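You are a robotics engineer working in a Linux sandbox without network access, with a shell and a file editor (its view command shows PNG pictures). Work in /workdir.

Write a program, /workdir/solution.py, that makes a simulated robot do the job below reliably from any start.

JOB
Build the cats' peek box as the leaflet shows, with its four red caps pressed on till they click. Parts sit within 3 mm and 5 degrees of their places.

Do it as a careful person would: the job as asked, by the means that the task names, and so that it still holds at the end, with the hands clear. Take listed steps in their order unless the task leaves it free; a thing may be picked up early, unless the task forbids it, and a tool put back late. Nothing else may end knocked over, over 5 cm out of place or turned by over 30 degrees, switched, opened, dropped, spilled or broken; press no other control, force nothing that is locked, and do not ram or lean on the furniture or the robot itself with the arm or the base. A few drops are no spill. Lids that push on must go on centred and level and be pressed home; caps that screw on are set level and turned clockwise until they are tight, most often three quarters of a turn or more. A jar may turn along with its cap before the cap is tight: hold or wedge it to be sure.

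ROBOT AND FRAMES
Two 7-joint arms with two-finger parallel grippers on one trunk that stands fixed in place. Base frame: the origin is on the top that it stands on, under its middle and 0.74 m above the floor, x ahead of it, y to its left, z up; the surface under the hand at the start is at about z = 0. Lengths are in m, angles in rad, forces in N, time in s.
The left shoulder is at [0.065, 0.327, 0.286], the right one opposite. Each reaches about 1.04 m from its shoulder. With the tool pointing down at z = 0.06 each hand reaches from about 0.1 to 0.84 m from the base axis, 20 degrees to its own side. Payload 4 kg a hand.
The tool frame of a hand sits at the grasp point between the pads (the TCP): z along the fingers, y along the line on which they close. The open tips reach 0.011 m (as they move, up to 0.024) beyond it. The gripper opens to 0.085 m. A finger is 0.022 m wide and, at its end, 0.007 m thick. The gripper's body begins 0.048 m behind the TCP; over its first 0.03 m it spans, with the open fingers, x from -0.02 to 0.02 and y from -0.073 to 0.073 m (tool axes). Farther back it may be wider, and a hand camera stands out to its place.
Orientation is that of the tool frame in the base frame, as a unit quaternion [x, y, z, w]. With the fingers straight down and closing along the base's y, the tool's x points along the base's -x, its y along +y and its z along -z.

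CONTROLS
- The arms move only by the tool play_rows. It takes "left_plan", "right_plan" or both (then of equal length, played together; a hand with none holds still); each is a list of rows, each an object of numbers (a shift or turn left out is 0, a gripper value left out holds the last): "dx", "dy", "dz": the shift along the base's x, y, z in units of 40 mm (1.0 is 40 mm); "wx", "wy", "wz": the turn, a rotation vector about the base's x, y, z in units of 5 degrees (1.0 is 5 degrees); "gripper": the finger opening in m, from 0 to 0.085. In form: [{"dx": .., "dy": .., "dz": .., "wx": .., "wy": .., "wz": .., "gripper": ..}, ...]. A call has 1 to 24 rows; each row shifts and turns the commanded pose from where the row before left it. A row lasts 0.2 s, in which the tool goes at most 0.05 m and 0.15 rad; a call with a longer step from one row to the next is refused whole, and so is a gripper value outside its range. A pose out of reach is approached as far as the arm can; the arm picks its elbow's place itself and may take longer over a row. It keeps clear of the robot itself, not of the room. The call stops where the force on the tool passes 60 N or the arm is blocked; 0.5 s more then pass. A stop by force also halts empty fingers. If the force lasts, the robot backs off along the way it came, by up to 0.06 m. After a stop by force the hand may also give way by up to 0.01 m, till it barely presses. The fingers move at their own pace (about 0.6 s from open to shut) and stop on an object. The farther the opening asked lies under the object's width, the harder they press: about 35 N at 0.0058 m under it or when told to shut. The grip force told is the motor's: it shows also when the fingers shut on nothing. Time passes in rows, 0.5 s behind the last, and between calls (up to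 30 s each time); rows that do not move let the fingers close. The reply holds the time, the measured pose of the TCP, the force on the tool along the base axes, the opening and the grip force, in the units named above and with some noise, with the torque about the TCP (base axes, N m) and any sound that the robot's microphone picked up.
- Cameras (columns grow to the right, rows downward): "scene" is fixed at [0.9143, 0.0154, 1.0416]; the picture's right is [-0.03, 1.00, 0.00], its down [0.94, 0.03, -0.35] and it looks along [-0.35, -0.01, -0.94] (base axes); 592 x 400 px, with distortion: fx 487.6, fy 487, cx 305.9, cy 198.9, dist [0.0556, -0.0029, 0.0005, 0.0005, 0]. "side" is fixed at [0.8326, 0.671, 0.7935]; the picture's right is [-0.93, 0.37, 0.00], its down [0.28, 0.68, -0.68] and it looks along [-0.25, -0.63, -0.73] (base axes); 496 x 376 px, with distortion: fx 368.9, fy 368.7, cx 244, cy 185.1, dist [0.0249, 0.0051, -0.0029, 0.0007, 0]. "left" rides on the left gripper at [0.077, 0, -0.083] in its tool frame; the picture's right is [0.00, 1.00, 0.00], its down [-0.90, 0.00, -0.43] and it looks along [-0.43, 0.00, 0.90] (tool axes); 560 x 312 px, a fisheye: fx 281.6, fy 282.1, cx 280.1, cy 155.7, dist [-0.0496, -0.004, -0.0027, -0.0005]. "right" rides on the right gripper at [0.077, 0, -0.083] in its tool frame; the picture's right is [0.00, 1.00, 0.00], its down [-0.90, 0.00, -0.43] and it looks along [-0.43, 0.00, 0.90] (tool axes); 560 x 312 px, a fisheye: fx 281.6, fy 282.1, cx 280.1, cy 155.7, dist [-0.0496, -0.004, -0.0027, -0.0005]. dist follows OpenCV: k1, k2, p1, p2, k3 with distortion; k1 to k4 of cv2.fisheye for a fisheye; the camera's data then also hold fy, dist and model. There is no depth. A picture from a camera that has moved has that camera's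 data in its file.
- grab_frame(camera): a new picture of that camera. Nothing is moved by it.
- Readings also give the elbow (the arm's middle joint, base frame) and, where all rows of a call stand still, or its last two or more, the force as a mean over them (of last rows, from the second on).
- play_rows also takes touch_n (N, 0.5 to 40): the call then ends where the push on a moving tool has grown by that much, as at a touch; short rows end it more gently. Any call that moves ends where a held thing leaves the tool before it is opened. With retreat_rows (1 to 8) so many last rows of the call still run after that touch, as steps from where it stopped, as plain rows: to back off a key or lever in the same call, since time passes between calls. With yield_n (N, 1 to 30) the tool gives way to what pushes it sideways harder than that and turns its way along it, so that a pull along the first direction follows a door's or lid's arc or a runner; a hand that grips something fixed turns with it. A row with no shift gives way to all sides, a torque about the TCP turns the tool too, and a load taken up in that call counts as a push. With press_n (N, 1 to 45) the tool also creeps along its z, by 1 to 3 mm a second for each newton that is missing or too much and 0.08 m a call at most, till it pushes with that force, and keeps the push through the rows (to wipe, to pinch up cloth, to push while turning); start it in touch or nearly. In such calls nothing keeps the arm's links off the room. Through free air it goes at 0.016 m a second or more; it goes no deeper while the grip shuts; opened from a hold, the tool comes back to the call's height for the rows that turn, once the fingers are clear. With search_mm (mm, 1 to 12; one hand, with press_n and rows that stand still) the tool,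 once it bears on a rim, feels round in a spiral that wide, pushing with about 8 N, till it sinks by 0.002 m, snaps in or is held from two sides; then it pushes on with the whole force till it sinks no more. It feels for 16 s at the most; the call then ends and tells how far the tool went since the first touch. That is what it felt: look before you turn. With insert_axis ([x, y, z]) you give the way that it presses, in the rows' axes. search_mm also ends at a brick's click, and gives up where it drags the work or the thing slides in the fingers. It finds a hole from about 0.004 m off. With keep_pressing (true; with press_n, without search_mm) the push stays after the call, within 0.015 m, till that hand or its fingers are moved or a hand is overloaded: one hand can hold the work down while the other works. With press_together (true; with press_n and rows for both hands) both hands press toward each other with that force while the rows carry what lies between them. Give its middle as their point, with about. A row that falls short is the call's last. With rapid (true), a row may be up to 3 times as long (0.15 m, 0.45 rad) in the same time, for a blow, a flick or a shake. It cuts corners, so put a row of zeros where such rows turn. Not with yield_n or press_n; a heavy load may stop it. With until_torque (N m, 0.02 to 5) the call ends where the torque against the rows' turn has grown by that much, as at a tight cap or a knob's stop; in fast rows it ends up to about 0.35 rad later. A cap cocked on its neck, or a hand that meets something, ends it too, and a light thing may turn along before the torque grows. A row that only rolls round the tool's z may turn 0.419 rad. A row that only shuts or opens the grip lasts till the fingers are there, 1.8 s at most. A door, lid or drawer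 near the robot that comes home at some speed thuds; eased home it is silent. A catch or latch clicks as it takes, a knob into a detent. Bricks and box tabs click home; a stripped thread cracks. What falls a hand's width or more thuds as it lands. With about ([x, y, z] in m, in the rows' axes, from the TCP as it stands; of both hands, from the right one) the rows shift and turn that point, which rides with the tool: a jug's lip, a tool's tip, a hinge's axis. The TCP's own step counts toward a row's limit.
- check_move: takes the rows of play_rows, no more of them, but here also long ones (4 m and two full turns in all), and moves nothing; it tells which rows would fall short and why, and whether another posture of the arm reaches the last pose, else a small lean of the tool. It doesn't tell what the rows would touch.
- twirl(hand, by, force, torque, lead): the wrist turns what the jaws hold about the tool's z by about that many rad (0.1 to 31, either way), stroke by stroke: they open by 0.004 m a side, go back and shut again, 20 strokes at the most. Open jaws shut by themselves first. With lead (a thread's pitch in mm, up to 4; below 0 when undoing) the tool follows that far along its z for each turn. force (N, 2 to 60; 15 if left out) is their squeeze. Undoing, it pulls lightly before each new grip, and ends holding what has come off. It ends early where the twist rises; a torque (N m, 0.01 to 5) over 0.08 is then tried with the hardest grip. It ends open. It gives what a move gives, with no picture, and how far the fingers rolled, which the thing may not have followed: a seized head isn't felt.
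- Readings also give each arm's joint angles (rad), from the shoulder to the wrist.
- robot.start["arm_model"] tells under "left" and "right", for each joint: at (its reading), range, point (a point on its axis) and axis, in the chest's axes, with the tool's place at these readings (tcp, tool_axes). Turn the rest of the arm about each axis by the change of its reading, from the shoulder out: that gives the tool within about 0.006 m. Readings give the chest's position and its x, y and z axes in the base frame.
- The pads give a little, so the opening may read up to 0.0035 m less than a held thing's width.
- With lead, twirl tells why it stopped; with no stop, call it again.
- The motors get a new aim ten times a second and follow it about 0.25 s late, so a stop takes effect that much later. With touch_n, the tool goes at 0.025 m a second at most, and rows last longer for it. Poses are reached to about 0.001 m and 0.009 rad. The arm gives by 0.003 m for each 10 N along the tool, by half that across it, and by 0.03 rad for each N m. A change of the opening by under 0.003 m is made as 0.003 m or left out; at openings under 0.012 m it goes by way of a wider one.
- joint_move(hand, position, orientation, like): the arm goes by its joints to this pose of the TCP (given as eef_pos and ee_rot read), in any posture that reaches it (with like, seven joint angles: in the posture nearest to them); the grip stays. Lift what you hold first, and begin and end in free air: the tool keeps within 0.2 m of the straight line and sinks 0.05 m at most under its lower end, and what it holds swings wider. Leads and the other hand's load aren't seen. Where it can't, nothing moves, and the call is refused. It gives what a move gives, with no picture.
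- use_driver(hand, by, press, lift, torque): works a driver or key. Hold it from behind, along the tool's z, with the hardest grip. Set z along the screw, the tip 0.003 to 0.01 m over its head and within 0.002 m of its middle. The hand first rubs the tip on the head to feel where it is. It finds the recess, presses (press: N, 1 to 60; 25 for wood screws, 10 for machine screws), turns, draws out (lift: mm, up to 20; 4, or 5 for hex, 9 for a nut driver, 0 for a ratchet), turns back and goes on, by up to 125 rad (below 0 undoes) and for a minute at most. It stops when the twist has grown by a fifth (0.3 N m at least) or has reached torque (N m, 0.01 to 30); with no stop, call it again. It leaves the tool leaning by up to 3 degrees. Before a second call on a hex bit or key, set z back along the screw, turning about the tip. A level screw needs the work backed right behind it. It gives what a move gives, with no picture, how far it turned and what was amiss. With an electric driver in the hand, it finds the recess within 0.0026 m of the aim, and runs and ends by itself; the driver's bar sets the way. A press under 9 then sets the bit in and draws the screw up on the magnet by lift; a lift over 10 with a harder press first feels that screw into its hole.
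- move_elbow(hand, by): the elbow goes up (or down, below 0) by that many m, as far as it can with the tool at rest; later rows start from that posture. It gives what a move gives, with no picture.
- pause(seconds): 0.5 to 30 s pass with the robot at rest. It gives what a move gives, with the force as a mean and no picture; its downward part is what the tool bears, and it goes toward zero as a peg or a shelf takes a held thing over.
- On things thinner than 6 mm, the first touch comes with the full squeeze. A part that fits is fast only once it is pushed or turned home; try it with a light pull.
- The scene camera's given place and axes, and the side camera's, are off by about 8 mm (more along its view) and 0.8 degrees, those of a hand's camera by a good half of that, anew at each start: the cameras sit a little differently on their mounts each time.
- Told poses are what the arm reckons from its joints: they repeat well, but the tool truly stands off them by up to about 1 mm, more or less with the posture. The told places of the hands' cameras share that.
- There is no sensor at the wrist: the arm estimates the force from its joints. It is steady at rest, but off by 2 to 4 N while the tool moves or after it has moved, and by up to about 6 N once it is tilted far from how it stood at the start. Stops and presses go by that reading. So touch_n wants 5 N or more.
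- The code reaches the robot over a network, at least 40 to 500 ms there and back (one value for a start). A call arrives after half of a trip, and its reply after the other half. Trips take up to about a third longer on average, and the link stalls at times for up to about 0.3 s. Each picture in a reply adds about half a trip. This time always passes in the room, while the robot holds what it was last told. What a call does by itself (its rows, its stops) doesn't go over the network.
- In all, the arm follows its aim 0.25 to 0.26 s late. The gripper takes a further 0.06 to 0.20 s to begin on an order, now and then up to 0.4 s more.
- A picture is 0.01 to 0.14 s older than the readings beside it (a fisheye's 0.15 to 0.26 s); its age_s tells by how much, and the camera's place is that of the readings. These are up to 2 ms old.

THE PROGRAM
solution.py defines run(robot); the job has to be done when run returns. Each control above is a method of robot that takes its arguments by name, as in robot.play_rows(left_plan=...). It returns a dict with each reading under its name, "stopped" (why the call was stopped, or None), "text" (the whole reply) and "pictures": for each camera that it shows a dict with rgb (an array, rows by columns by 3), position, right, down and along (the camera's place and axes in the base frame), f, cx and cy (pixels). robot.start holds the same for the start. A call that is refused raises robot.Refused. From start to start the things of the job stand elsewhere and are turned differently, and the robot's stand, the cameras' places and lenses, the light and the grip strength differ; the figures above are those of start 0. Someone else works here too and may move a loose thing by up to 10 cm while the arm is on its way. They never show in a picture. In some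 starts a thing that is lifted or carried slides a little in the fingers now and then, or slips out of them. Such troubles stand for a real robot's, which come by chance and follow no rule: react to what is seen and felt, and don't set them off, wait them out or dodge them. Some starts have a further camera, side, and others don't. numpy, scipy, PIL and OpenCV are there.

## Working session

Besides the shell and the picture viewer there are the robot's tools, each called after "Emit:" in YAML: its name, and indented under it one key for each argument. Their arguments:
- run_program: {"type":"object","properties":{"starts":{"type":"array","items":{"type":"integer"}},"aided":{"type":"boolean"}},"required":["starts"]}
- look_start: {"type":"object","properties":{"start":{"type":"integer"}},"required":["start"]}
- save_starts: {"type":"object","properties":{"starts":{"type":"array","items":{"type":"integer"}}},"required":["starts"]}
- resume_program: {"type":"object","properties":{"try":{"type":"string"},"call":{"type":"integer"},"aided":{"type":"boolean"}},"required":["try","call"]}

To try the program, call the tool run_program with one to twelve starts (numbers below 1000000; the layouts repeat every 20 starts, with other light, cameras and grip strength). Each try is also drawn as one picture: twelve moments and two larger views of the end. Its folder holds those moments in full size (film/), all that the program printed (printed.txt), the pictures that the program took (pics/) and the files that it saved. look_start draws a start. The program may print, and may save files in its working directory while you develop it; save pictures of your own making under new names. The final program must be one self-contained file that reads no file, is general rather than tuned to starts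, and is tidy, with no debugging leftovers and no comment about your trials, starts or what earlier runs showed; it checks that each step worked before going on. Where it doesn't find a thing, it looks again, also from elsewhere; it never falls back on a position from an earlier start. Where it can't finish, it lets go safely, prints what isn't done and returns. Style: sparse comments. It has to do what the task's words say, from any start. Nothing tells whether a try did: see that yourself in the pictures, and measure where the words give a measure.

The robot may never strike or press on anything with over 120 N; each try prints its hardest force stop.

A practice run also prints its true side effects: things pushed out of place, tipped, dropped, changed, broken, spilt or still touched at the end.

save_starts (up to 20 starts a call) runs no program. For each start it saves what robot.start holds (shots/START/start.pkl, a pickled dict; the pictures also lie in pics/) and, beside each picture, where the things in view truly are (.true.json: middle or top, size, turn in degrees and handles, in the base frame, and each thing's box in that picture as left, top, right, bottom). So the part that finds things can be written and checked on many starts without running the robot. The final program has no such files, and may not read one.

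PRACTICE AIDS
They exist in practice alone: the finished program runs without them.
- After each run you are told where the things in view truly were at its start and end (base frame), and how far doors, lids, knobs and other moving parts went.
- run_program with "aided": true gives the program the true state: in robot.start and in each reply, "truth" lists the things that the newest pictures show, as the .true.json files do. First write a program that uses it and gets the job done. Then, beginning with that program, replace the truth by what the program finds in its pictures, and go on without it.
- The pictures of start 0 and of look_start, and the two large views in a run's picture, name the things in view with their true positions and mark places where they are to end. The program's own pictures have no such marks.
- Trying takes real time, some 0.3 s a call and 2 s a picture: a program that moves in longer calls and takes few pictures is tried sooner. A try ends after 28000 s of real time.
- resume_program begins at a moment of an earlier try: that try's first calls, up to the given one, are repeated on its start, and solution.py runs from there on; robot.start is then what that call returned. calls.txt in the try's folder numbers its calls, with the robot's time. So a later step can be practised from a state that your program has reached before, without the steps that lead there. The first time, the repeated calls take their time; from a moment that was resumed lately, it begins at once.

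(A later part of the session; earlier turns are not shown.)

View /workdir/runs/031_start318/film.png

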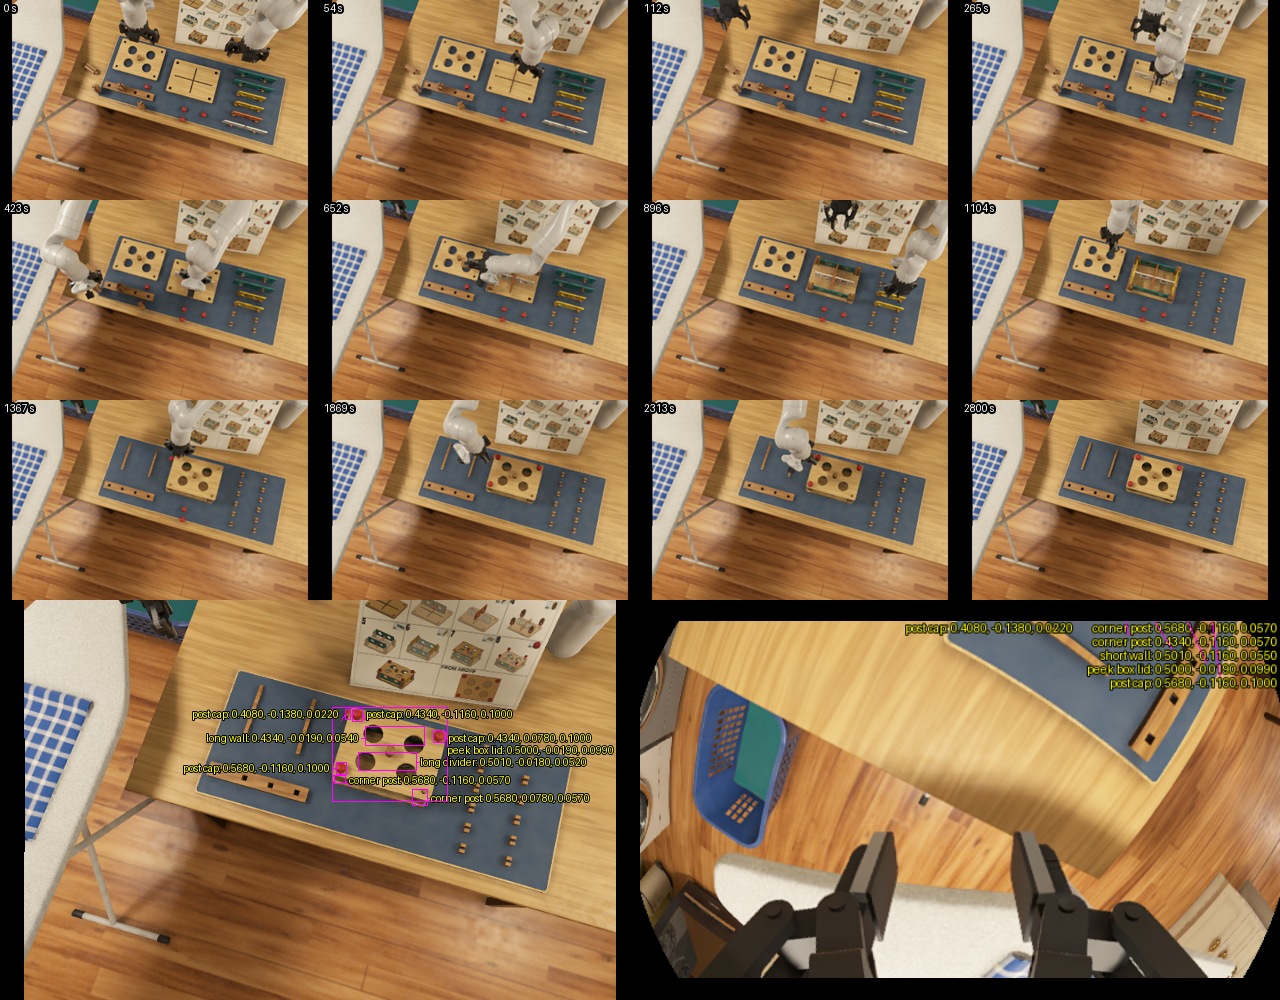

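```bash
cd /workdir && wc -l src/*.py && cat mk.sh
```

```text
   197 src/a_geom.py
   166 src/b_shapes.py
   248 src/c_vision.py
   223 src/d_search.py
   181 src/e_arm.py
   230 src/f_room.py
   242 src/g_find.py
   225 src/h_plan.py
   451 src/i_job.py
  2163 total
#!/bin/bash
cd /workdir
case "$1" in
  final) cat src/*.py > solution.py;;
  *) cat src/*.py dev/tail.py > solution.py;;
esac
python3 -m py_compile solution.py && rm -rf __pycache__
```

```bash
cd /workdir && cat src/h_plan.py
```

```text
# ---------------------------------------------------------------- choosing grasps

HAND_OVER_COST = 3.0
STAND_OFF = 0.05
# The stages of a hand-over: how much wider giver and taker open, how far off the taker is, and the least gap (mm).
PASSING = ((0, 0, 0, 0.5), (0.016, 0, 0, 0.5), (0, 0.016, 0, 3), (0, 0.016, 0.02, 3))


def pinches(shape):
    """Ways to pinch a part: spot, closing axis, way in, width, the tips' depth past the spot (mm), and drawback."""
    if shape is POST:
        for across, z, depth, pitch in itertools.product((EX, EY), (28, 42, 56), (4, 14), range(0, 360, 15)):
            yield (0, 0, z), across, turn(across, pitch) @ -EZ, 25.8, depth, (14 - depth) / 25 + (56 - z) / 200
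        for across, z, pitch in itertools.product((EX, EY), (20, 30, 42, 52, 62), (90, 270)):
            yield (0, 0, z), across, turn(across, pitch) @ -EZ, 25.8, -5, 2 + abs(z - 36) / 50
        for (z, width, step), depth in itertools.product(((81.5, 9.4, 15), (-0.5, 11.6, 90)), (1, 4)):
            for R in [turn(EZ, yaw) for yaw in range(0, 360, step)]:
                yield (0, 0, z), R @ EY, R @ EX, width, depth, 2.8 - depth / 10
    elif shape is CAP:
        holds = (10, 7), (10, 3), (13, 4)
        for yaw, (z, depth), pitch in itertools.product(range(0, 180, 30), holds, range(0, 360, 15)):
            across = turn(EZ, yaw) @ EX
            yield (0, 0, z), across, turn(across, pitch) @ -EZ, 23.8, depth, (z - depth - 3) / 8
        for yaw, depth in itertools.product(range(0, 360, 15), (3, 7)):
            yield (0, 0, 10), EZ, turn(EZ, yaw) @ EX, 20, depth, 2.5 - depth / 10
    elif shape is LID:
        for yaw, pitch in itertools.product(range(0, 180, 30), range(-45, 46, 15)):
            across = turn(EZ, yaw) @ EX
            yield (0, 0, 20), across, turn(across, pitch) @ -EZ, 21.6, 10 - abs(pitch) / 15, 0
    else:
        end, _, height = shape.hi / MM
        for x in np.arange(-8, 9) * 10:
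            for (z, way), pitch in itertools.product(((height - 9, -EZ), (9, EZ)), range(-45, 46, 15)):
                if abs(x) < end - 9:
                    yield (x, 0, z), EY, turn(EY, pitch) @ way, 5, 9, abs(pitch) / 100
            for way, depth in itertools.product((EY, -EY), (1.8, 7)):
                if abs(x) < end - 9:
                    yield (x, 0, height / 2), EZ, way, height, depth, 0.5 - depth / 20
            for way, roll, depth in itertools.product((EY, -EY), (-28, -20, -10, 10, 20, 28), (0, 1.8)):
                if abs(x) < end - 20 and x % 20 == 0:
                    R, (sine, cosine) = turn(EX, roll), turn(EZ, abs(roll))[1, :2]
                    yield ((x, 0, height / 2), R @ EZ, R @ way, height * cosine + 5 * sine, depth + height / 2 * sine,
                           1 + abs(roll) / 20 - depth / 10)
        for side, z, pitch in itertools.product((-1, 1), (10, height / 2, height - 10), range(-45, 46, 15)):
            yield (side * (end - 9), 0, z), EY, turn(EY, pitch) @ EX * -side, 5, 9, 0.3
        # A panel that is hemmed in all round can still be taken with a finger in each peek hole.
        (x, _, z), _, r = shape.holes[0]
        for way, roll in itertools.product((EY, -EY), (-20, -10, 0, 10, 20)):
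            sine, cosine = turn(EZ, abs(roll))[1, :2]
            width = 2 * (x - math.sqrt(r ** 2 - (11 / cosine) ** 2))
            yield (0, 0, z), EX, turn(EX, roll) @ way, width, 1.8 + 10 * sine, 1.2 + abs(roll) / 25


@functools.cache
def grasps(shape):
    """Tool poses in a part's frame, the part's width between the pads, and each one's drawback."""
    rows = []
    for (spot, across, way, width, depth, cost), flip in itertools.product(pinches(shape), (1, -1)):
        G = pose(np.array(spot) * MM + way * (depth * MM - tip_reach(width * MM)),
                 np.column_stack([np.cross(flip * across, way), flip * across, way]))
        if gripper(width * MM).pick(slice(4, None)).at(G).gap(shape.core) > 2 * MM:
            off_centre = apply(inv(G), shape.middle[None])[0, 0]
            rows.append((G, width * MM, cost + 5 * abs(off_centre + 0.02) * (shape in PANELS)))
    return [np.array(column) for column in zip(*rows)]


def tightness(gaps, least=0.4 * MM):
    return np.where(gaps > least, 0.5 * (1 - gaps / 0.012) ** 2, np.inf)


def hardship(arm, tools, widths, obstacles):
    """How awkward it is to bring the fingers to each of these poses; infinite where it can't be done."""
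    _, first, back = np.unique(np.c_[tools.reshape(-1, 16), widths].round(4) + 0, True, True, axis=0)
    tools, widths = tools[first], widths[first]
    cost = sum(arm.strain(T) for T in (tools, backed(tools, STAND_OFF), shifted(tools, 0.09 * EZ))) / 3
    cost = np.where(leaning(tools) < 1.7, cost + 0.8 * leaning(tools) ** 2, np.inf)
    for failed in arm.failures:
        cost += 1.5 * np.exp(-(np.linalg.norm(tools[:, :3, 3] - failed[:3, 3], axis=1) / 0.02) ** 2
                             - (np.linalg.norm(tools[:, :3, :3] - failed[:3, :3], axis=(1, 2)) / 0.6) ** 2)
    obstacles = obstacles.pick(np.linalg.norm(obstacles.poses[:, :3, 3] - tools[0, :3, 3], axis=1)
                               < 0.45 + np.linalg.norm(obstacles.half, axis=1))
    for width in np.unique(widths):
        for slack, by in ((0, 0), (0.012, 0), (0.012, 0.015), (0.012, 0.033), (0.012, STAND_OFF)):
            which = np.flatnonzero(np.isfinite(cost) & (widths == width))
            if len(which):
                hand = gripper(width + slack)
                hand = hand.grown(0.003 * (np.arange(len(hand.half))[:, None] > 3))
                cost[which] += tightness(hand.at(backed(tools[which], by)).gap(obstacles, 0.012))
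    return cost[back.ravel()]


class Plan:
    """Which hand takes a part and how; with a hand-over, which takes it from there and where."""

    def __init__(self, cost, part, seat, holds, meeting=None):
        self.cost, self.part, self.seat, self.holds, self.meeting = cost, part, seat, holds, meeting


class Planner(Lookout):
    def pick_costs(self, part, T):
        poses, widths, costs = grasps(part.shape)
        return {arm: costs + hardship(arm, T @ poses, widths, self.obstacles(part)) for arm in self.arms}

    def seat_costs(self, shape, seat, obstacles):
        """For each hand and grasp, the cost of filling a seat, and the best way round for the part to sit."""
        poses, widths, _ = grasps(shape)
        seats, result = seat @ np.array(shape.alike), {}
        tools = (self.floor.at() @ seats)[:, None] @ poses
        for arm in self.arms:
            cost = hardship(arm, tools.reshape(-1, 4, 4), np.tile(widths, len(seats)), obstacles)
            cost = cost.reshape(len(seats), -1)
            result[arm] = cost.min(0), seats[cost.argmin(0)]
        return result

    def plan(self, parts, seats):
        """The next move of the best pairing of parts and seats; failing that, just a hold on a part, or none."""
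        picks = [self.pick_costs(part, part.local) for part in parts]
        fills = [self.seat_costs(parts[0].shape, seat, self.obstacles(*parts)) for seat in seats]
        table = np.array([[min(min((pick[arm] + fill[arm][0]).min(),
                                   pick[arm].min() + fill[self.other(arm)][0].min() + HAND_OVER_COST + 1, 50)
                               for arm in self.arms) for fill in fills] for pick in picks])
        pairs = sorted(zip(*optimize.linear_sum_assignment(table)), key=lambda pair: table[pair])
        for i, j in pairs + sorted(np.ndindex(table.shape), key=lambda pair: table[pair]):
            best = None
            for arm in self.arms:
                cost = picks[i][arm] + fills[j][arm][0]
                g = cost.argmin()
                if cost[g] < (best.cost if best else np.inf):
                    best = Plan(cost[g], parts[i], fills[j][arm][1][g], [(arm, g)])
            for arm in self.arms:
                best = self.plan_hand_over(parts[i], arm, picks[i][arm], *fills[j][self.other(arm)], best)
            if best:
                return best
        cost, part, arm = min(((pick[arm], part, arm) for part, pick in zip(parts, picks) for arm in self.arms),
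                              key=lambda option: option[0].min())
        return Plan(cost.min(), part, None, [(arm, cost.argmin())] if cost.min() < np.inf else [])

    def plan_hand_over(self, part, giver, pick, fill, seats, best):
        """A plan with a hand-over, if that beats the best one so far."""
        poses, widths, costs = grasps(part.shape)
        taker, fill, tried = self.other(giver), fill + costs, 0
        for g in np.argsort(pick):
            bound = (best.cost if best else 50) - HAND_OVER_COST - pick[g]
            takes = np.flatnonzero(fill < bound)
            if not len(takes) or tried > 8:
                break
            cost = fill[takes]
            for width in np.unique(widths[takes]):
                which = widths[takes] == width
                for mine, theirs, by, least in PASSING:
                    hands = gripper(width + theirs).at(backed(poses[takes[which]], by))
                    cost[which] += tightness(hands.gap(gripper(widths[g] + mine).at(poses[g]), 0.012), least * MM) / 2
            for k in np.argsort(cost)[:3]:
                if cost[k] < bound:
                    tried += 1
                    strain, meeting = self.meeting(part, giver, g, takes[k])
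                    total = pick[g] + cost[k] + strain + HAND_OVER_COST
                    if total < (best.cost if best else np.inf):
                        best = Plan(total, part, seats[takes[k]], [(giver, g), (taker, takes[k])], meeting)
        return best

    def meeting(self, part, giver, first, second):
        """The cost of the best pose in the air for a part held by both hands, and that pose."""
        shape, (poses, widths, _) = part.shape, grasps(part.shape)
        wrists = backed(poses[[first, second]], WRIST_TO_TCP)[:, :3, 3]
        across = swing(unit(wrists[0] - wrists[1]), giver.outward * EY)
        turns = [turn(EZ, yaw) @ turn(EY, spin) @ across for yaw in (-25, 0, 25) for spin in range(0, 360, 20)]
        spots = [(x, y, 0) for x in (0.44, 0.51, 0.58) for y in np.arange(-0.24, 0.35, 0.08)]
        T = placed(shape, np.repeat(spots, len(turns), 0), np.tile(turns, (len(spots), 1, 1)))
        T = T[np.maximum(leaning(T @ poses[first]), leaning(T @ poses[second])) < 1.75]
        if not len(T):
            return np.inf, None
        hands = [gripper(widths[g] + 0.02).at(poses[g]) for g in (first, second)]
        points = apply(T, Boxes.join([shape.hull, *hands]).dotted(0.04))
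        T[:, 2, 3] += (Relief(self.obstacles(part), 0.03).at(points) + 0.03 - points[..., 2]).max(1)
        centres = middle(shape, T)
        cost = (4 * centres[:, 2] + 0.4 * self.over_box(centres, 0.02)
                + 0.5 * np.linalg.norm(centres - part.centre(), axis=1) - 0.6)
        for arm, g in ((giver, first), (self.other(giver), second)):
            for by in (0, 0.09):
                cost += arm.strain(backed(T @ poses[g], by)) / 2 + 0.05 * leaning(T @ poses[g]) ** 2
        return max(cost.min(), 0), T[cost.argmin()]

    def shoves(self, part):
        """Ways to push a part along, those first that leave it easiest to take."""
        others, shape = self.obstacles(part), part.shape
        ways = rot(np.radians(np.arange(0, 360, 10))[:, None] * EZ) @ EX
        pushes = ways[:, None] * np.arange(0.02, 0.085, 0.01)[:, None]
        ends = shifted(np.tile(part.local, (*pushes.shape[:2], 1, 1)), pushes + MM * EZ)
        blocked = np.minimum.accumulate(shape.hull.at(ends).gap(others), axis=1) < -2 * MM
        points = apply(ends, shape.hull.dotted(0.01))
        hemmed = (Relief(others, 0.024).at(points) > points[..., 2].min() + 2 * MM).mean(-1)
        cost = hemmed + blocked + 20 * self.astray(middle(shape, ends)) + RANDOM.uniform(0, 0.15, blocked.shape)
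        best = list(enumerate(cost.argmin(1)))
        for k in best:
            picks = self.pick_costs(part, shifted(part.local, pushes[k]))
            cost[k] += 0.2 * min(5, *(pick.min() for pick in picks.values()))
        return [pushes[k] for k in sorted(best, key=lambda k: cost[k])]

    def plan_shove(self, part):
        """A hand, the pose for its shut fingers just behind a part, and the push from there; or None."""
        ground, body = Relief(self.obstacles(part)), part.shape.hull.at(part.local)
        fingers, rest = gripper(0).pick(slice(4)).grown(MM).dotted(0.003), gripper(0).pick(slice(4, None)).grown(4 * MM)
        dots = np.r_[fingers[fingers[:, 2] > tip_reach(0) - 0.01], rest.dotted(0.015)]
        outline = body.dotted(0.005)
        for push in self.shoves(part):
            way = unit(push)
            spots = RANDOM.choice(outline, 3000) - way * RANDOM.uniform(0.009, 0.022, (3000, 1))
            spots = spots[np.argsort(body.distance(spots) < 0.008, kind='stable')[:200]]
            aside = (spots - part.centre()) @ np.cross(EZ, way)
            yaws = math.degrees(math.atan2(way[1], way[0])) + 90 * RANDOM.integers(4, size=len(spots))
            tools = np.array([tool_pose(spot, yaw) for spot, yaw in zip(spots, yaws)])
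            points = apply(tools, dots)
            tools[:, 2, 3] += np.max([(ground.at(points + (push + 0.005 * way) * f) - points[..., 2]).max(1)
                                      for f in np.linspace(0, 1, 9)], 0) + 0.5 * MM
            gaps = [gripper(0).at(shifted(tools, by)).gap(body) for by in (0 * way, 0.02 * EZ, 0.015 * way)]
            fits = (np.minimum(gaps[0], gaps[1]) > 2 * MM) & (gaps[2] < -2.5 * MM)
            options = [(np.where(fits, arm.strain(tools) + arm.strain(shifted(tools, push + STAND_OFF * EZ))
                                 + 30 * abs(aside) + 30 * tools[:, 2, 3], np.inf), arm) for arm in self.arms]
            cost, arm = min(options, key=lambda option: option[0].min())
            if cost.min() < np.inf:
                return arm, tools[cost.argmin()], push + 0.005 * way
        return None
```

```bash
cd /workdir && cat src/i_job.py
```

```text
# ---------------------------------------------------------------- handling

DITHERS = np.array([(0, 0), (0, 0.6), (0, -0.6), (0.7, 0), (-0.7, 0), (0.8, 0.8), (-0.8, -0.8), (-0.8, 0.8),
                    (0.8, -0.8), (0, 1.4), (0, -1.4), (1.6, 0), (-1.6, 0)]) * MM
FREE_SPOTS = np.array(list(itertools.product(np.arange(-0.28, 0.1, 0.025), np.arange(-0.47, 0.34, 0.025))))


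class Handler(Planner):
    """Takes parts, passes them from hand to hand, and puts them down."""

    def opening(self, part, tool, width):
        """The opening that leaves the fingers most room on both of their sides."""
        obstacles, way = self.obstacles(part), np.array([backed(tool, by) for by in (0.002, 0.015, 0.03)])

        def closeness(w):
            outside = [gripper(w).pick([i, i + 1]).at(way).gap(obstacles).min() for i in range(0, 10, 2)]
            return np.exp(-np.array([(w - width) / 2, *outside]) / 0.002).sum()

        in_holes = part.shape in PANELS and abs(tool[:3, 1] @ part.local[:3, 0]) > 0.9
        slacks = np.array([13, 11, 8] if in_holes else [26, 21, 17, 14, 11, 8]) * MM
        return min(np.minimum(width + slacks, WIDE_OPEN), key=closeness)

    def pick(self, part, arm, g):
        G, width = (column[g] for column in grasps(part.shape)[:2])
        opening = self.opening(part, part.local @ G, width)
        self.travel(arm, backed(part.local @ G, STAND_OFF), opening)
        view, scene, before = self.snap(arm), self.standing(part), part.local
        fit([view], [part], {part: sigma(2, 2, 0.5, 0.3, 0.3, 1.5)}, scene)
        share, seen = support([view], part, scene)
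        if share < 0.4 and seen > 15:
            part.local = before
            raise Setback(f'the {part.shape.name} is not where it was')
        goal = part.local @ G
        stopped = arm.slide(backed(goal, 0.025), touch_n=8)
        if not stopped:
            stopped = arm.steer(goal, 0.005, rest=1, touch_n=7)
        if apart(arm.at(), goal)[0] > 0.003:
            arm.slide(backed(arm.aim, STAND_OFF))
            raise Setback(f'the fingers could not get round the {part.shape.name}')
        if stopped:
            arm.slide(backed(arm.aim, 0.5 * MM))
        self.take(arm, part, G, width, opening)
        up = part.at(self.tools())[:3, 2] * np.sign(part.at(self.tools())[2, 2])
        self.check(arm, arm.slide(shifted(arm.aim, 0.018 * (up if up[2] > 0.9 else EZ)), 0.006, touch_n=15))

    def take(self, arm, part, G, width, opening):
        arm.set_grip(0)
        if not arm.holds(width, 0.0035):
            arm.set_grip(opening)
            arm.slide(backed(arm.aim, STAND_OFF))
            raise Setback(f'the fingers missed the {part.shape.name}')
        arm.held, arm.grip = part, arm.width()
        off_aim = offset(inv(arm.at()) @ part.at(self.tools()), inv(G))
        part.parent, part.local = arm.side, nudged(inv(G), off_aim * (1, 0, 1, 0, 1, 0))

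    def release(self, arm):
        part, arm.held = arm.held.loosen(self.tools()), None
        if part.shape is LONG_DIVIDER and arm.grip < 0.008:
            # Nothing holds it upright yet: its rocking has to die down between barely open fingers.
            arm.play([], 0.008, rest=44)
        arm.set_grip(self.opening(part, arm.at(), arm.grip))
        arm.slide(backed(arm.aim, STAND_OFF), 0.017, rest=2)

    def hand_over(self, part, meeting, taker, g):
        giver = self.other(taker)
        G, width = (column[g] for column in grasps(part.shape)[:2])
        self.park(taker)
        self.travel(giver, meeting @ inv(part.local))
        self.travel(taker, backed(part.at(self.tools()) @ G, 0.09), width + 0.018)
        for by in (0.04, 0):
            view = self.snap(taker)
            self.gauge(giver, [self.snap(giver), view])
            goal = view.told @ view.mount.local @ inv(view.eye()) @ part.at(self.tools()) @ G
            stopped = taker.steer(backed(goal, by), 0.005, rest=2, touch_n=8)
            if stopped or not giver.holds(giver.grip):
                taker.slide(backed(taker.aim, 0.08))
                self.check(giver, stopped)
        self.take(taker, part, G, width, width + 0.018)
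        giver.held = None
        giver.set_grip(giver.grip + 0.018)
        giver.slide(backed(giver.aim, 0.09), 0.02)
        self.park(giver)
        self.check(taker)

    def gauge(self, arm, views, box=False):
        """Measures how a part sits in a hand, and with box where that stands, both as this hand reckons."""
        part, scene = arm.held, self.standing()
        firm = sigma(1, 0.3, 0.7, 0.3, 0.3, 0.3) * np.repeat([1, 1 if part.shape in (POST, *PANELS) else 3], 3)
        slack = firm + sigma(2, 0, 3, 0, 3, 0)
        free = {view: ARM_ERROR for view in views if view.side != arm.side}
        stayed = Thing(part.shape, part.local, arm.side)
        if not box:
            fit(views, [stayed], free, self.things, (5, 4, 3, 2.2, 1.6, 1.2))
        elif self.register(views, hand=arm.side) < 0.45:
            raise Setback('the box is not as it was')
        fit(views, [stayed], {stayed: firm}, scene, (1.6, 1.2, 1, 0.8))
        moved = [Thing(part.shape, T, arm.side) for T in slides(views, part, scene)]
        for trial in moved:
            fit(views, [trial], {trial: slack}, scene, (2, 1.6, 1.2, 1, 0.8))
        best = max([stayed, *moved], key=lambda trial: support(views, trial, scene)[0] + 0.04 * (trial is stayed))
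        if best is not stayed:
            part.local = best.local
        free[part] = firm if best is stayed else slack
        if box:
            free[self.floor] = BOX_AT_REST
        fit(views, [part, *self.built() * box], free, self.things, (1.4, 1.1, 0.9, 0.8))
        if support(views, part, scene)[0] < 0.48:
            raise BadHold(f'the {part.shape.name} is not to be made out in the hand')

    def shove(self, part, arm, start, push):
        """Pushes a part that the fingers can't get round to where they can; it has to be found anew then."""
        self.travel(arm, shifted(start, STAND_OFF * EZ), 0)
        arm.slide(shifted(start, 0.02 * EZ), touch_n=8)
        if arm.steer(start, 0.004, rest=1, touch_n=6):
            arm.slide(shifted(arm.aim, MM * EZ))
        arm.slide(shifted(arm.aim, push), 0.005, rest=1, touch_n=9)
        back = shifted(arm.aim, -0.003 * unit(push))
        arm.play(paced(arm.aim, [back, shifted(back, STAND_OFF * EZ)], 0.015), rest=1)
        arm.set_grip(0.045)
        self.things.remove(part)
        raise Lost(part.shape, part.centre() + push / 2)

    def set_down(self, arm):
        """Lowers what a hand holds on to free ground, and lets go of it there."""
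        self.check(arm)
        part = arm.held
        tools = np.array([pose(spot, turn(EZ, yaw) @ arm.aim[:3, :3])
                          for spot in self.from_mat(FREE_SPOTS) for yaw in (-90, 0, 90)])
        points = apply(tools, self.bulk(arm).dotted(0.025))
        tools[:, 2, 3] += (Relief(self.obstacles(), CLEARANCE).at(points) - points[..., 2]).max(1)
        beside = Relief(self.obstacles(), 0.055).at(apply(tools @ part.local, part.shape.filling))
        within_reach = arm.posture(np.array([tool_pose(spot * (1, 1, 0)) for spot in tools[:, :3, 3]]))[0] > 0.36
        cost = (arm.strain(tools) + 50 * tools[:, 2, 3] - 5 * within_reach + 3 * (beside > MAT_TOP + 2 * MM).mean(1)
                + np.linalg.norm(tools[:, :3, 3] - arm.aim[:3, 3], axis=1)
                + 50 * self.astray(apply(tools @ part.local, part.shape.marks)).max(1))
        options = [(c, arm, shifted(tool, CLEARANCE * EZ)) for c, tool in zip(cost, tools) if c < np.inf]
        self.travel_to_any(options, f'put the {part.shape.name} down')
        self.let_down(arm, arm.aim[2, 3] - CLEARANCE - 0.02)

    def let_down(self, arm, lowest_z):
        arm.slide(shifted(arm.aim, (lowest_z - arm.aim[2, 3]) * EZ), 0.003, touch_n=6)
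        self.release(arm)


# ---------------------------------------------------------------- fitting a part

class Fitting:
    """Brings a held part down on to its seat, watched by both hands' cameras."""

    def __init__(self, job, arm, seat):
        self.job, self.arm, self.part, self.seat = job, arm, arm.held, seat
        self.cameras, self.gates = [arm], np.array(GATES[self.part.shape]) * MM
        self.hover, self.aside, self.dithers = self.gates[0] + 0.018, np.zeros(2), itertools.cycle(DITHERS)

    def place(self):
        return self.job.floor.at() @ self.seat

    def goal(self, height):
        return shifted(self.place() @ pose(np.r_[self.aside, 0]), height * EZ) @ inv(self.part.local)

    def heights(self):
        """How high each corner of the part is over its place."""
        marks = self.part.shape.marks
        return (apply(self.part.at(self.job.tools()), marks) - apply(self.place(), marks))[:, 2]

    def measure(self):
        self.job.check(self.arm)
        self.job.gauge(self.arm, [self.job.snap(arm) for arm in self.cameras], box=True)

    def lower(self, height, step, force=6):
        stopped = self.arm.steer(self.goal(height), step, rest=2, touch_n=force)
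        self.job.check(self.arm)
        return stopped

    def lift(self, height):
        rise = max(height - self.heights().min(), 0)
        self.job.check(self.arm, self.arm.slide(shifted(self.arm.aim, rise * EZ), 0.005))

    def carry_out(self, reviewed):
        job, arm, shape = self.job, self.arm, self.part.shape
        self.cameras, self.aside = [arm], np.zeros(2)
        job.travel(arm, self.goal(self.hover))
        views = [job.snap(arm)]
        # The lid is watched at one of the pins that it has to pass.
        watched = [Thing(CAP, job.floor.at() @ seat) for seat in SEATS[CAP]] if shape is LID else [self.part]
        with contextlib.suppress(Setback):
            views.append(job.look_at(watched, 0.17 + shape.radius / 3, views, [job.other(arm)], self.hover))
            self.cameras.append(job.other(arm))
        job.check(arm)
        job.gauge(arm, views, box=True)
        if not reviewed:
            job.check_box(views)
        self.lower(self.gates[0] + 0.009, 0.005)
        self.measure()
        for gate in self.gates:
            self.thread(gate)
        if shape is not CAP:
            self.send_home()

    def thread(self, gate):
        """Passes a height where the part has to thread in; where it catches, lifts it out and aims anew."""
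        stages = np.arange(gate - 0.007, 0.004, -0.014) if gate == self.gates[-1] else []
        for _ in range(5):
            for over, step in ((0.006, 0.004), (0.0025, 0.003)):
                if self.heights().mean() > gate + over + MM:
                    self.lower(gate + over, step)
            if all(self.sinks(height, gate) for height in [max(gate - 0.007, -MM), *stages[1:]]):
                return
            heights = self.heights()
            self.aside = next(self.dithers)
            if np.ptp(heights) > 0.002:
                self.aside = self.aside - 0.5 * MM * unit((heights - heights.mean()) @ self.part.shape.marks[:, :2])
            self.lift(gate + 0.006)
            self.measure()
        raise Setback(f'the {self.part.shape.name} does not go in')

    def sinks(self, height, gate):
        """Lowers the part, and tells whether all of it came along."""
        cap = self.part.shape is CAP
        self.lower(height, 0.002 if height > gate - 0.01 else 0.004, 11 if self.part.shape in (CAP, POST) else 6)
        self.measure()
        height = max(height, 0)
        return self.heights().max() < (gate - 1.4 * MM if cap else height + min(0.45 * (gate - height), 3.2 * MM))

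    def send_home(self):
        for force in (6, 10, 16):
            if self.heights().max() > 0.0012:
                self.lower(-0.0003 * force, 0.003, force)
                self.measure()
            if np.ptp(self.heights()) > 0.006:
                break
        if self.heights().mean() > 0.003:
            raise Setback(f'the {self.part.shape.name} does not go home')


# ---------------------------------------------------------------- the job

PATIENCE = 20


class Job(Handler):
    def __init__(self, robot):
        super().__init__(robot)
        self.surveyed, self.known, self.pushes, self.stalls = False, set(), 0, 0

    def undone(self):
        return [shape for shape in SEATS if self.open_seats(shape)]

    def unpressed(self):
        return [t for t in self.built() if t.shape is CAP and t not in self.clicked]

    def progress(self):
        return len(self.built()) + len(self.clicked)

    def build(self):
        """Takes step after step, till the box is done or too many have come to nothing."""
        best, lost, doubtful = 0, [], False
        while (self.undone() or self.unpressed()) and self.stalls < PATIENCE:
            before = self.progress()
            try:
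                if not self.surveyed:
                    self.survey()
                    self.surveyed = True
                for arm in self.arms:
                    if arm.held:
                        self.set_down(arm)
                if doubtful:
                    self.take_stock(lost)
                doubtful = False
                while lost:
                    loss = lost.pop()
                    self.hunt(loss.shape, loss.near)
                if self.unpressed():
                    self.press(self.unpressed()[0])
                else:
                    self.add(self.undone()[0])
            except (Setback, ValueError, IndexError) as setback:
                print('Setback:', setback)
                lost, doubtful = lost + [setback] * isinstance(setback, Lost), True
            self.stalls += self.progress() <= before
            if self.progress() > best:
                best, self.stalls = self.progress(), 0
                # What the lid will shut in is looked over once more before it goes on.
                doubtful |= self.undone()[:1] == [LID]

    def take_stock(self, lost):
        """Looks over the box and what lies loose on it, adding to lost what is gone."""
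        self.known.clear()
        self.review()
        views = []
        for part in reversed(self.strays()):
            try:
                self.found_seated(part, views)
            except Lost as loss:
                lost.append(loss)

    def strays(self):
        """The loose parts that lie in, on or against the box."""
        return [t for shape in SEATS for t in self.loose(shape)
                if self.over_box(apply(t.local, shape.hull.dotted(0.02))).any()]

    def hindrances(self, shape):
        """What has to come off the box before a shape goes on: strays, and later parts against its open seats."""
        steps = list(SEATS)
        seats = Boxes.join(shape.hull.at(self.floor.at() @ seat) for seat in self.open_seats(shape))
        later = [t for t in self.built() if t.shape in steps[steps.index(shape) + 1:]]
        found = [t for t in later if t.shape.hull.at(t.at()).gap(seats) < 2 * MM]
        return sorted(found + [t for t in self.strays() if t.shape is not shape], key=lambda t: steps.index(t.shape))

    def found_seated(self, part, views):
        """Looks at a loose part closely, and tells if it sits in its place after all."""
        if not self.inspect(part, views):
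            self.things.remove(part)
            raise Lost(part.shape, part.centre())
        self.known.add(part)
        seats = [(misfit(part.shape, part.local, self.floor.at() @ seat), seat) for seat in self.open_seats(part.shape)]
        gap, seat = min(seats, key=lambda option: option[0])
        if SEATED < gap < 4 * SEATED:
            self.register(views[-3:])
            gap = misfit(part.shape, part.local, self.floor.at() @ seat)
        if gap <= SEATED:
            part.parent, part.local = self.floor, seat
        return gap <= SEATED

    def add(self, shape):
        """Fits one more part of a shape; a part of another that lies in the way is first taken off the box."""
        if not self.loose(shape):
            self.hunt(shape)
        if not self.loose(shape):
            self.stalls += 3
            raise Setback(f'no {shape.name} is to be found')
        views, strays = [], self.strays()
        for part in strays + self.loose(shape):
            if part not in self.known and self.found_seated(part, views):
                return
        in_the_way = [t.loosen() for t in self.hindrances(shape)[-1:]]
        plan = self.plan(in_the_way or strays or self.loose(shape), [] if in_the_way else self.open_seats(shape))
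        if plan.holds:
            self.pushes = 0
        else:
            plan = self.make_room(plan.part)
        part, (arm, g), clicks = plan.part, plan.holds[0], self.clicks
        with self.attempt(arm, part.local @ grasps(part.shape)[0][g]):
            self.pick(part, arm, g)
            if plan.seat is None:
                raise BadHold(f'the {part.shape.name} has to be laid down and taken anew')
            if plan.meeting is not None:
                self.hand_over(part, plan.meeting, *plan.holds[1])
        arm = plan.holds[-1][0]
        with self.attempt(arm, self.floor.at() @ plan.seat @ inv(part.local)):
            self.fit_in(arm, plan.seat)
        self.release(arm)
        if self.clicks > clicks:
            self.clicked.add(part)
        self.confirm(part, plan.seat)

    def make_room(self, part):
        """Pushes a part that can't be taken; if that is no use, plans to take the last one fitted off the box again."""
        fitted = [t for shape in SEATS for t in self.built() if t.shape is shape]
        walled_in = fitted and part in self.strays() and self.open_seats(LID)
        way = None if walled_in and self.pushes >= 3 else self.plan_shove(part)
        if way:
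            self.pushes += 1
            self.shove(part, *way)
        if walled_in:
            last = min((t for t in fitted if t.shape is fitted[-1].shape), key=lambda t: apart(t.at(), part.local)[0])
            plan = self.plan([last.loosen()], [])
            if plan.holds:
                return plan
        raise Setback(f'there is no way to get at the {part.shape.name}')

    def fit_in(self, arm, seat):
        """Seats a held part; after a setback the box is looked over, and if it is whole the part is tried again."""
        fitting, count = Fitting(self, arm, seat), len(self.built())
        for tries_left in (2, 1, 0):
            try:
                return fitting.carry_out(reviewed=tries_left < 2)
            except Setback as setback:
                if isinstance(setback, (Lost, BadHold)) or not tries_left:
                    raise
                print('Setback:', setback)
            fitting.lift(fitting.hover)
            self.review()
            if len(self.built()) < count:
                raise Setback('the box has come apart')

    @contextlib.contextmanager
    def attempt(self, arm, tool):
        """Notes a hand's pose where it leads to a setback, so that the next plan prefers another."""
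        try:
            yield
        except Setback as setback:
            if not isinstance(setback, Lost):
                arm.failures.append(tool)
            raise

    def confirm(self, part, seat):
        views = [self.snap(arm) for arm in self.arms]
        part.parent, part.local = self.floor, seat
        self.register(views, part)
        if not self.sits(part, views):
            self.known.discard(part.loosen())
        self.check_box(views)

    def press(self, cap):
        """Presses a cap home with the shut fingertips, harder if no click is heard."""
        crown = apply(cap.at(), CAP_HEIGHT * EZ[None])[0]
        tools = np.array([tool_pose(crown + tip_reach(0) * EZ, yaw) for yaw in range(0, 360, 30)])
        options = [(strain + np.linalg.norm(offset(T, arm.aim) * (3, 3, 3, 0.3, 0.3, 0.3)), arm, T)
                   for arm in self.arms for strain, T in zip(arm.strain(shifted(tools, 0.03 * EZ)), tools)]
        _, arm, goal = min(options, key=lambda option: option[0])
        self.travel(arm, shifted(goal, 0.025 * EZ), 0)
        clicks = self.clicks
        arm.steer(shifted(goal, -0.003 * EZ), 0.004, touch_n=6)
        on_pin = bool(-0.0025 < arm.at()[2, 3] - goal[2, 3] < 0.008)
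        for force in (25, 45) * on_pin:
            if self.clicks == clicks:
                arm.play([], rest=10, press_n=force, insert_axis=[0, 0, -1])
        if on_pin and self.clicks == clicks:
            arm.slide(shifted(arm.at(), -0.017 * EZ), 0.0015, rest=3)
        home = self.clicks > clicks or on_pin and arm.at()[2, 3] < goal[2, 3] + 0.8 * MM
        arm.slide(shifted(arm.aim, STAND_OFF * EZ), 0.01, rest=2)
        arm.set_grip(0.045)
        if not home:
            raise Setback('a cap did not click')
        self.clicked.add(cap)

    def leave(self):
        """Puts down what is still held, takes the hands clear and tells what is not done."""
        for arm in self.arms:
            with contextlib.suppress(Setback):
                if arm.held:
                    self.set_down(arm)
            with contextlib.suppress(Setback):
                if arm.held:
                    self.let_down(arm, 0)
                self.park(arm)
        left = [f'{len(self.open_seats(shape))} x {shape.name} to fit' for shape in self.undone()]
        left += ['a cap to press home'] * len(self.unpressed())
        print('Not done: ' + ', '.join(left) if left else 'The peek box is built.')


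def run(robot):
    job = Job(robot)
    try:
        job.build()
    except Exception as error:
        print('Stopped:', repr(error))
    job.leave()
```

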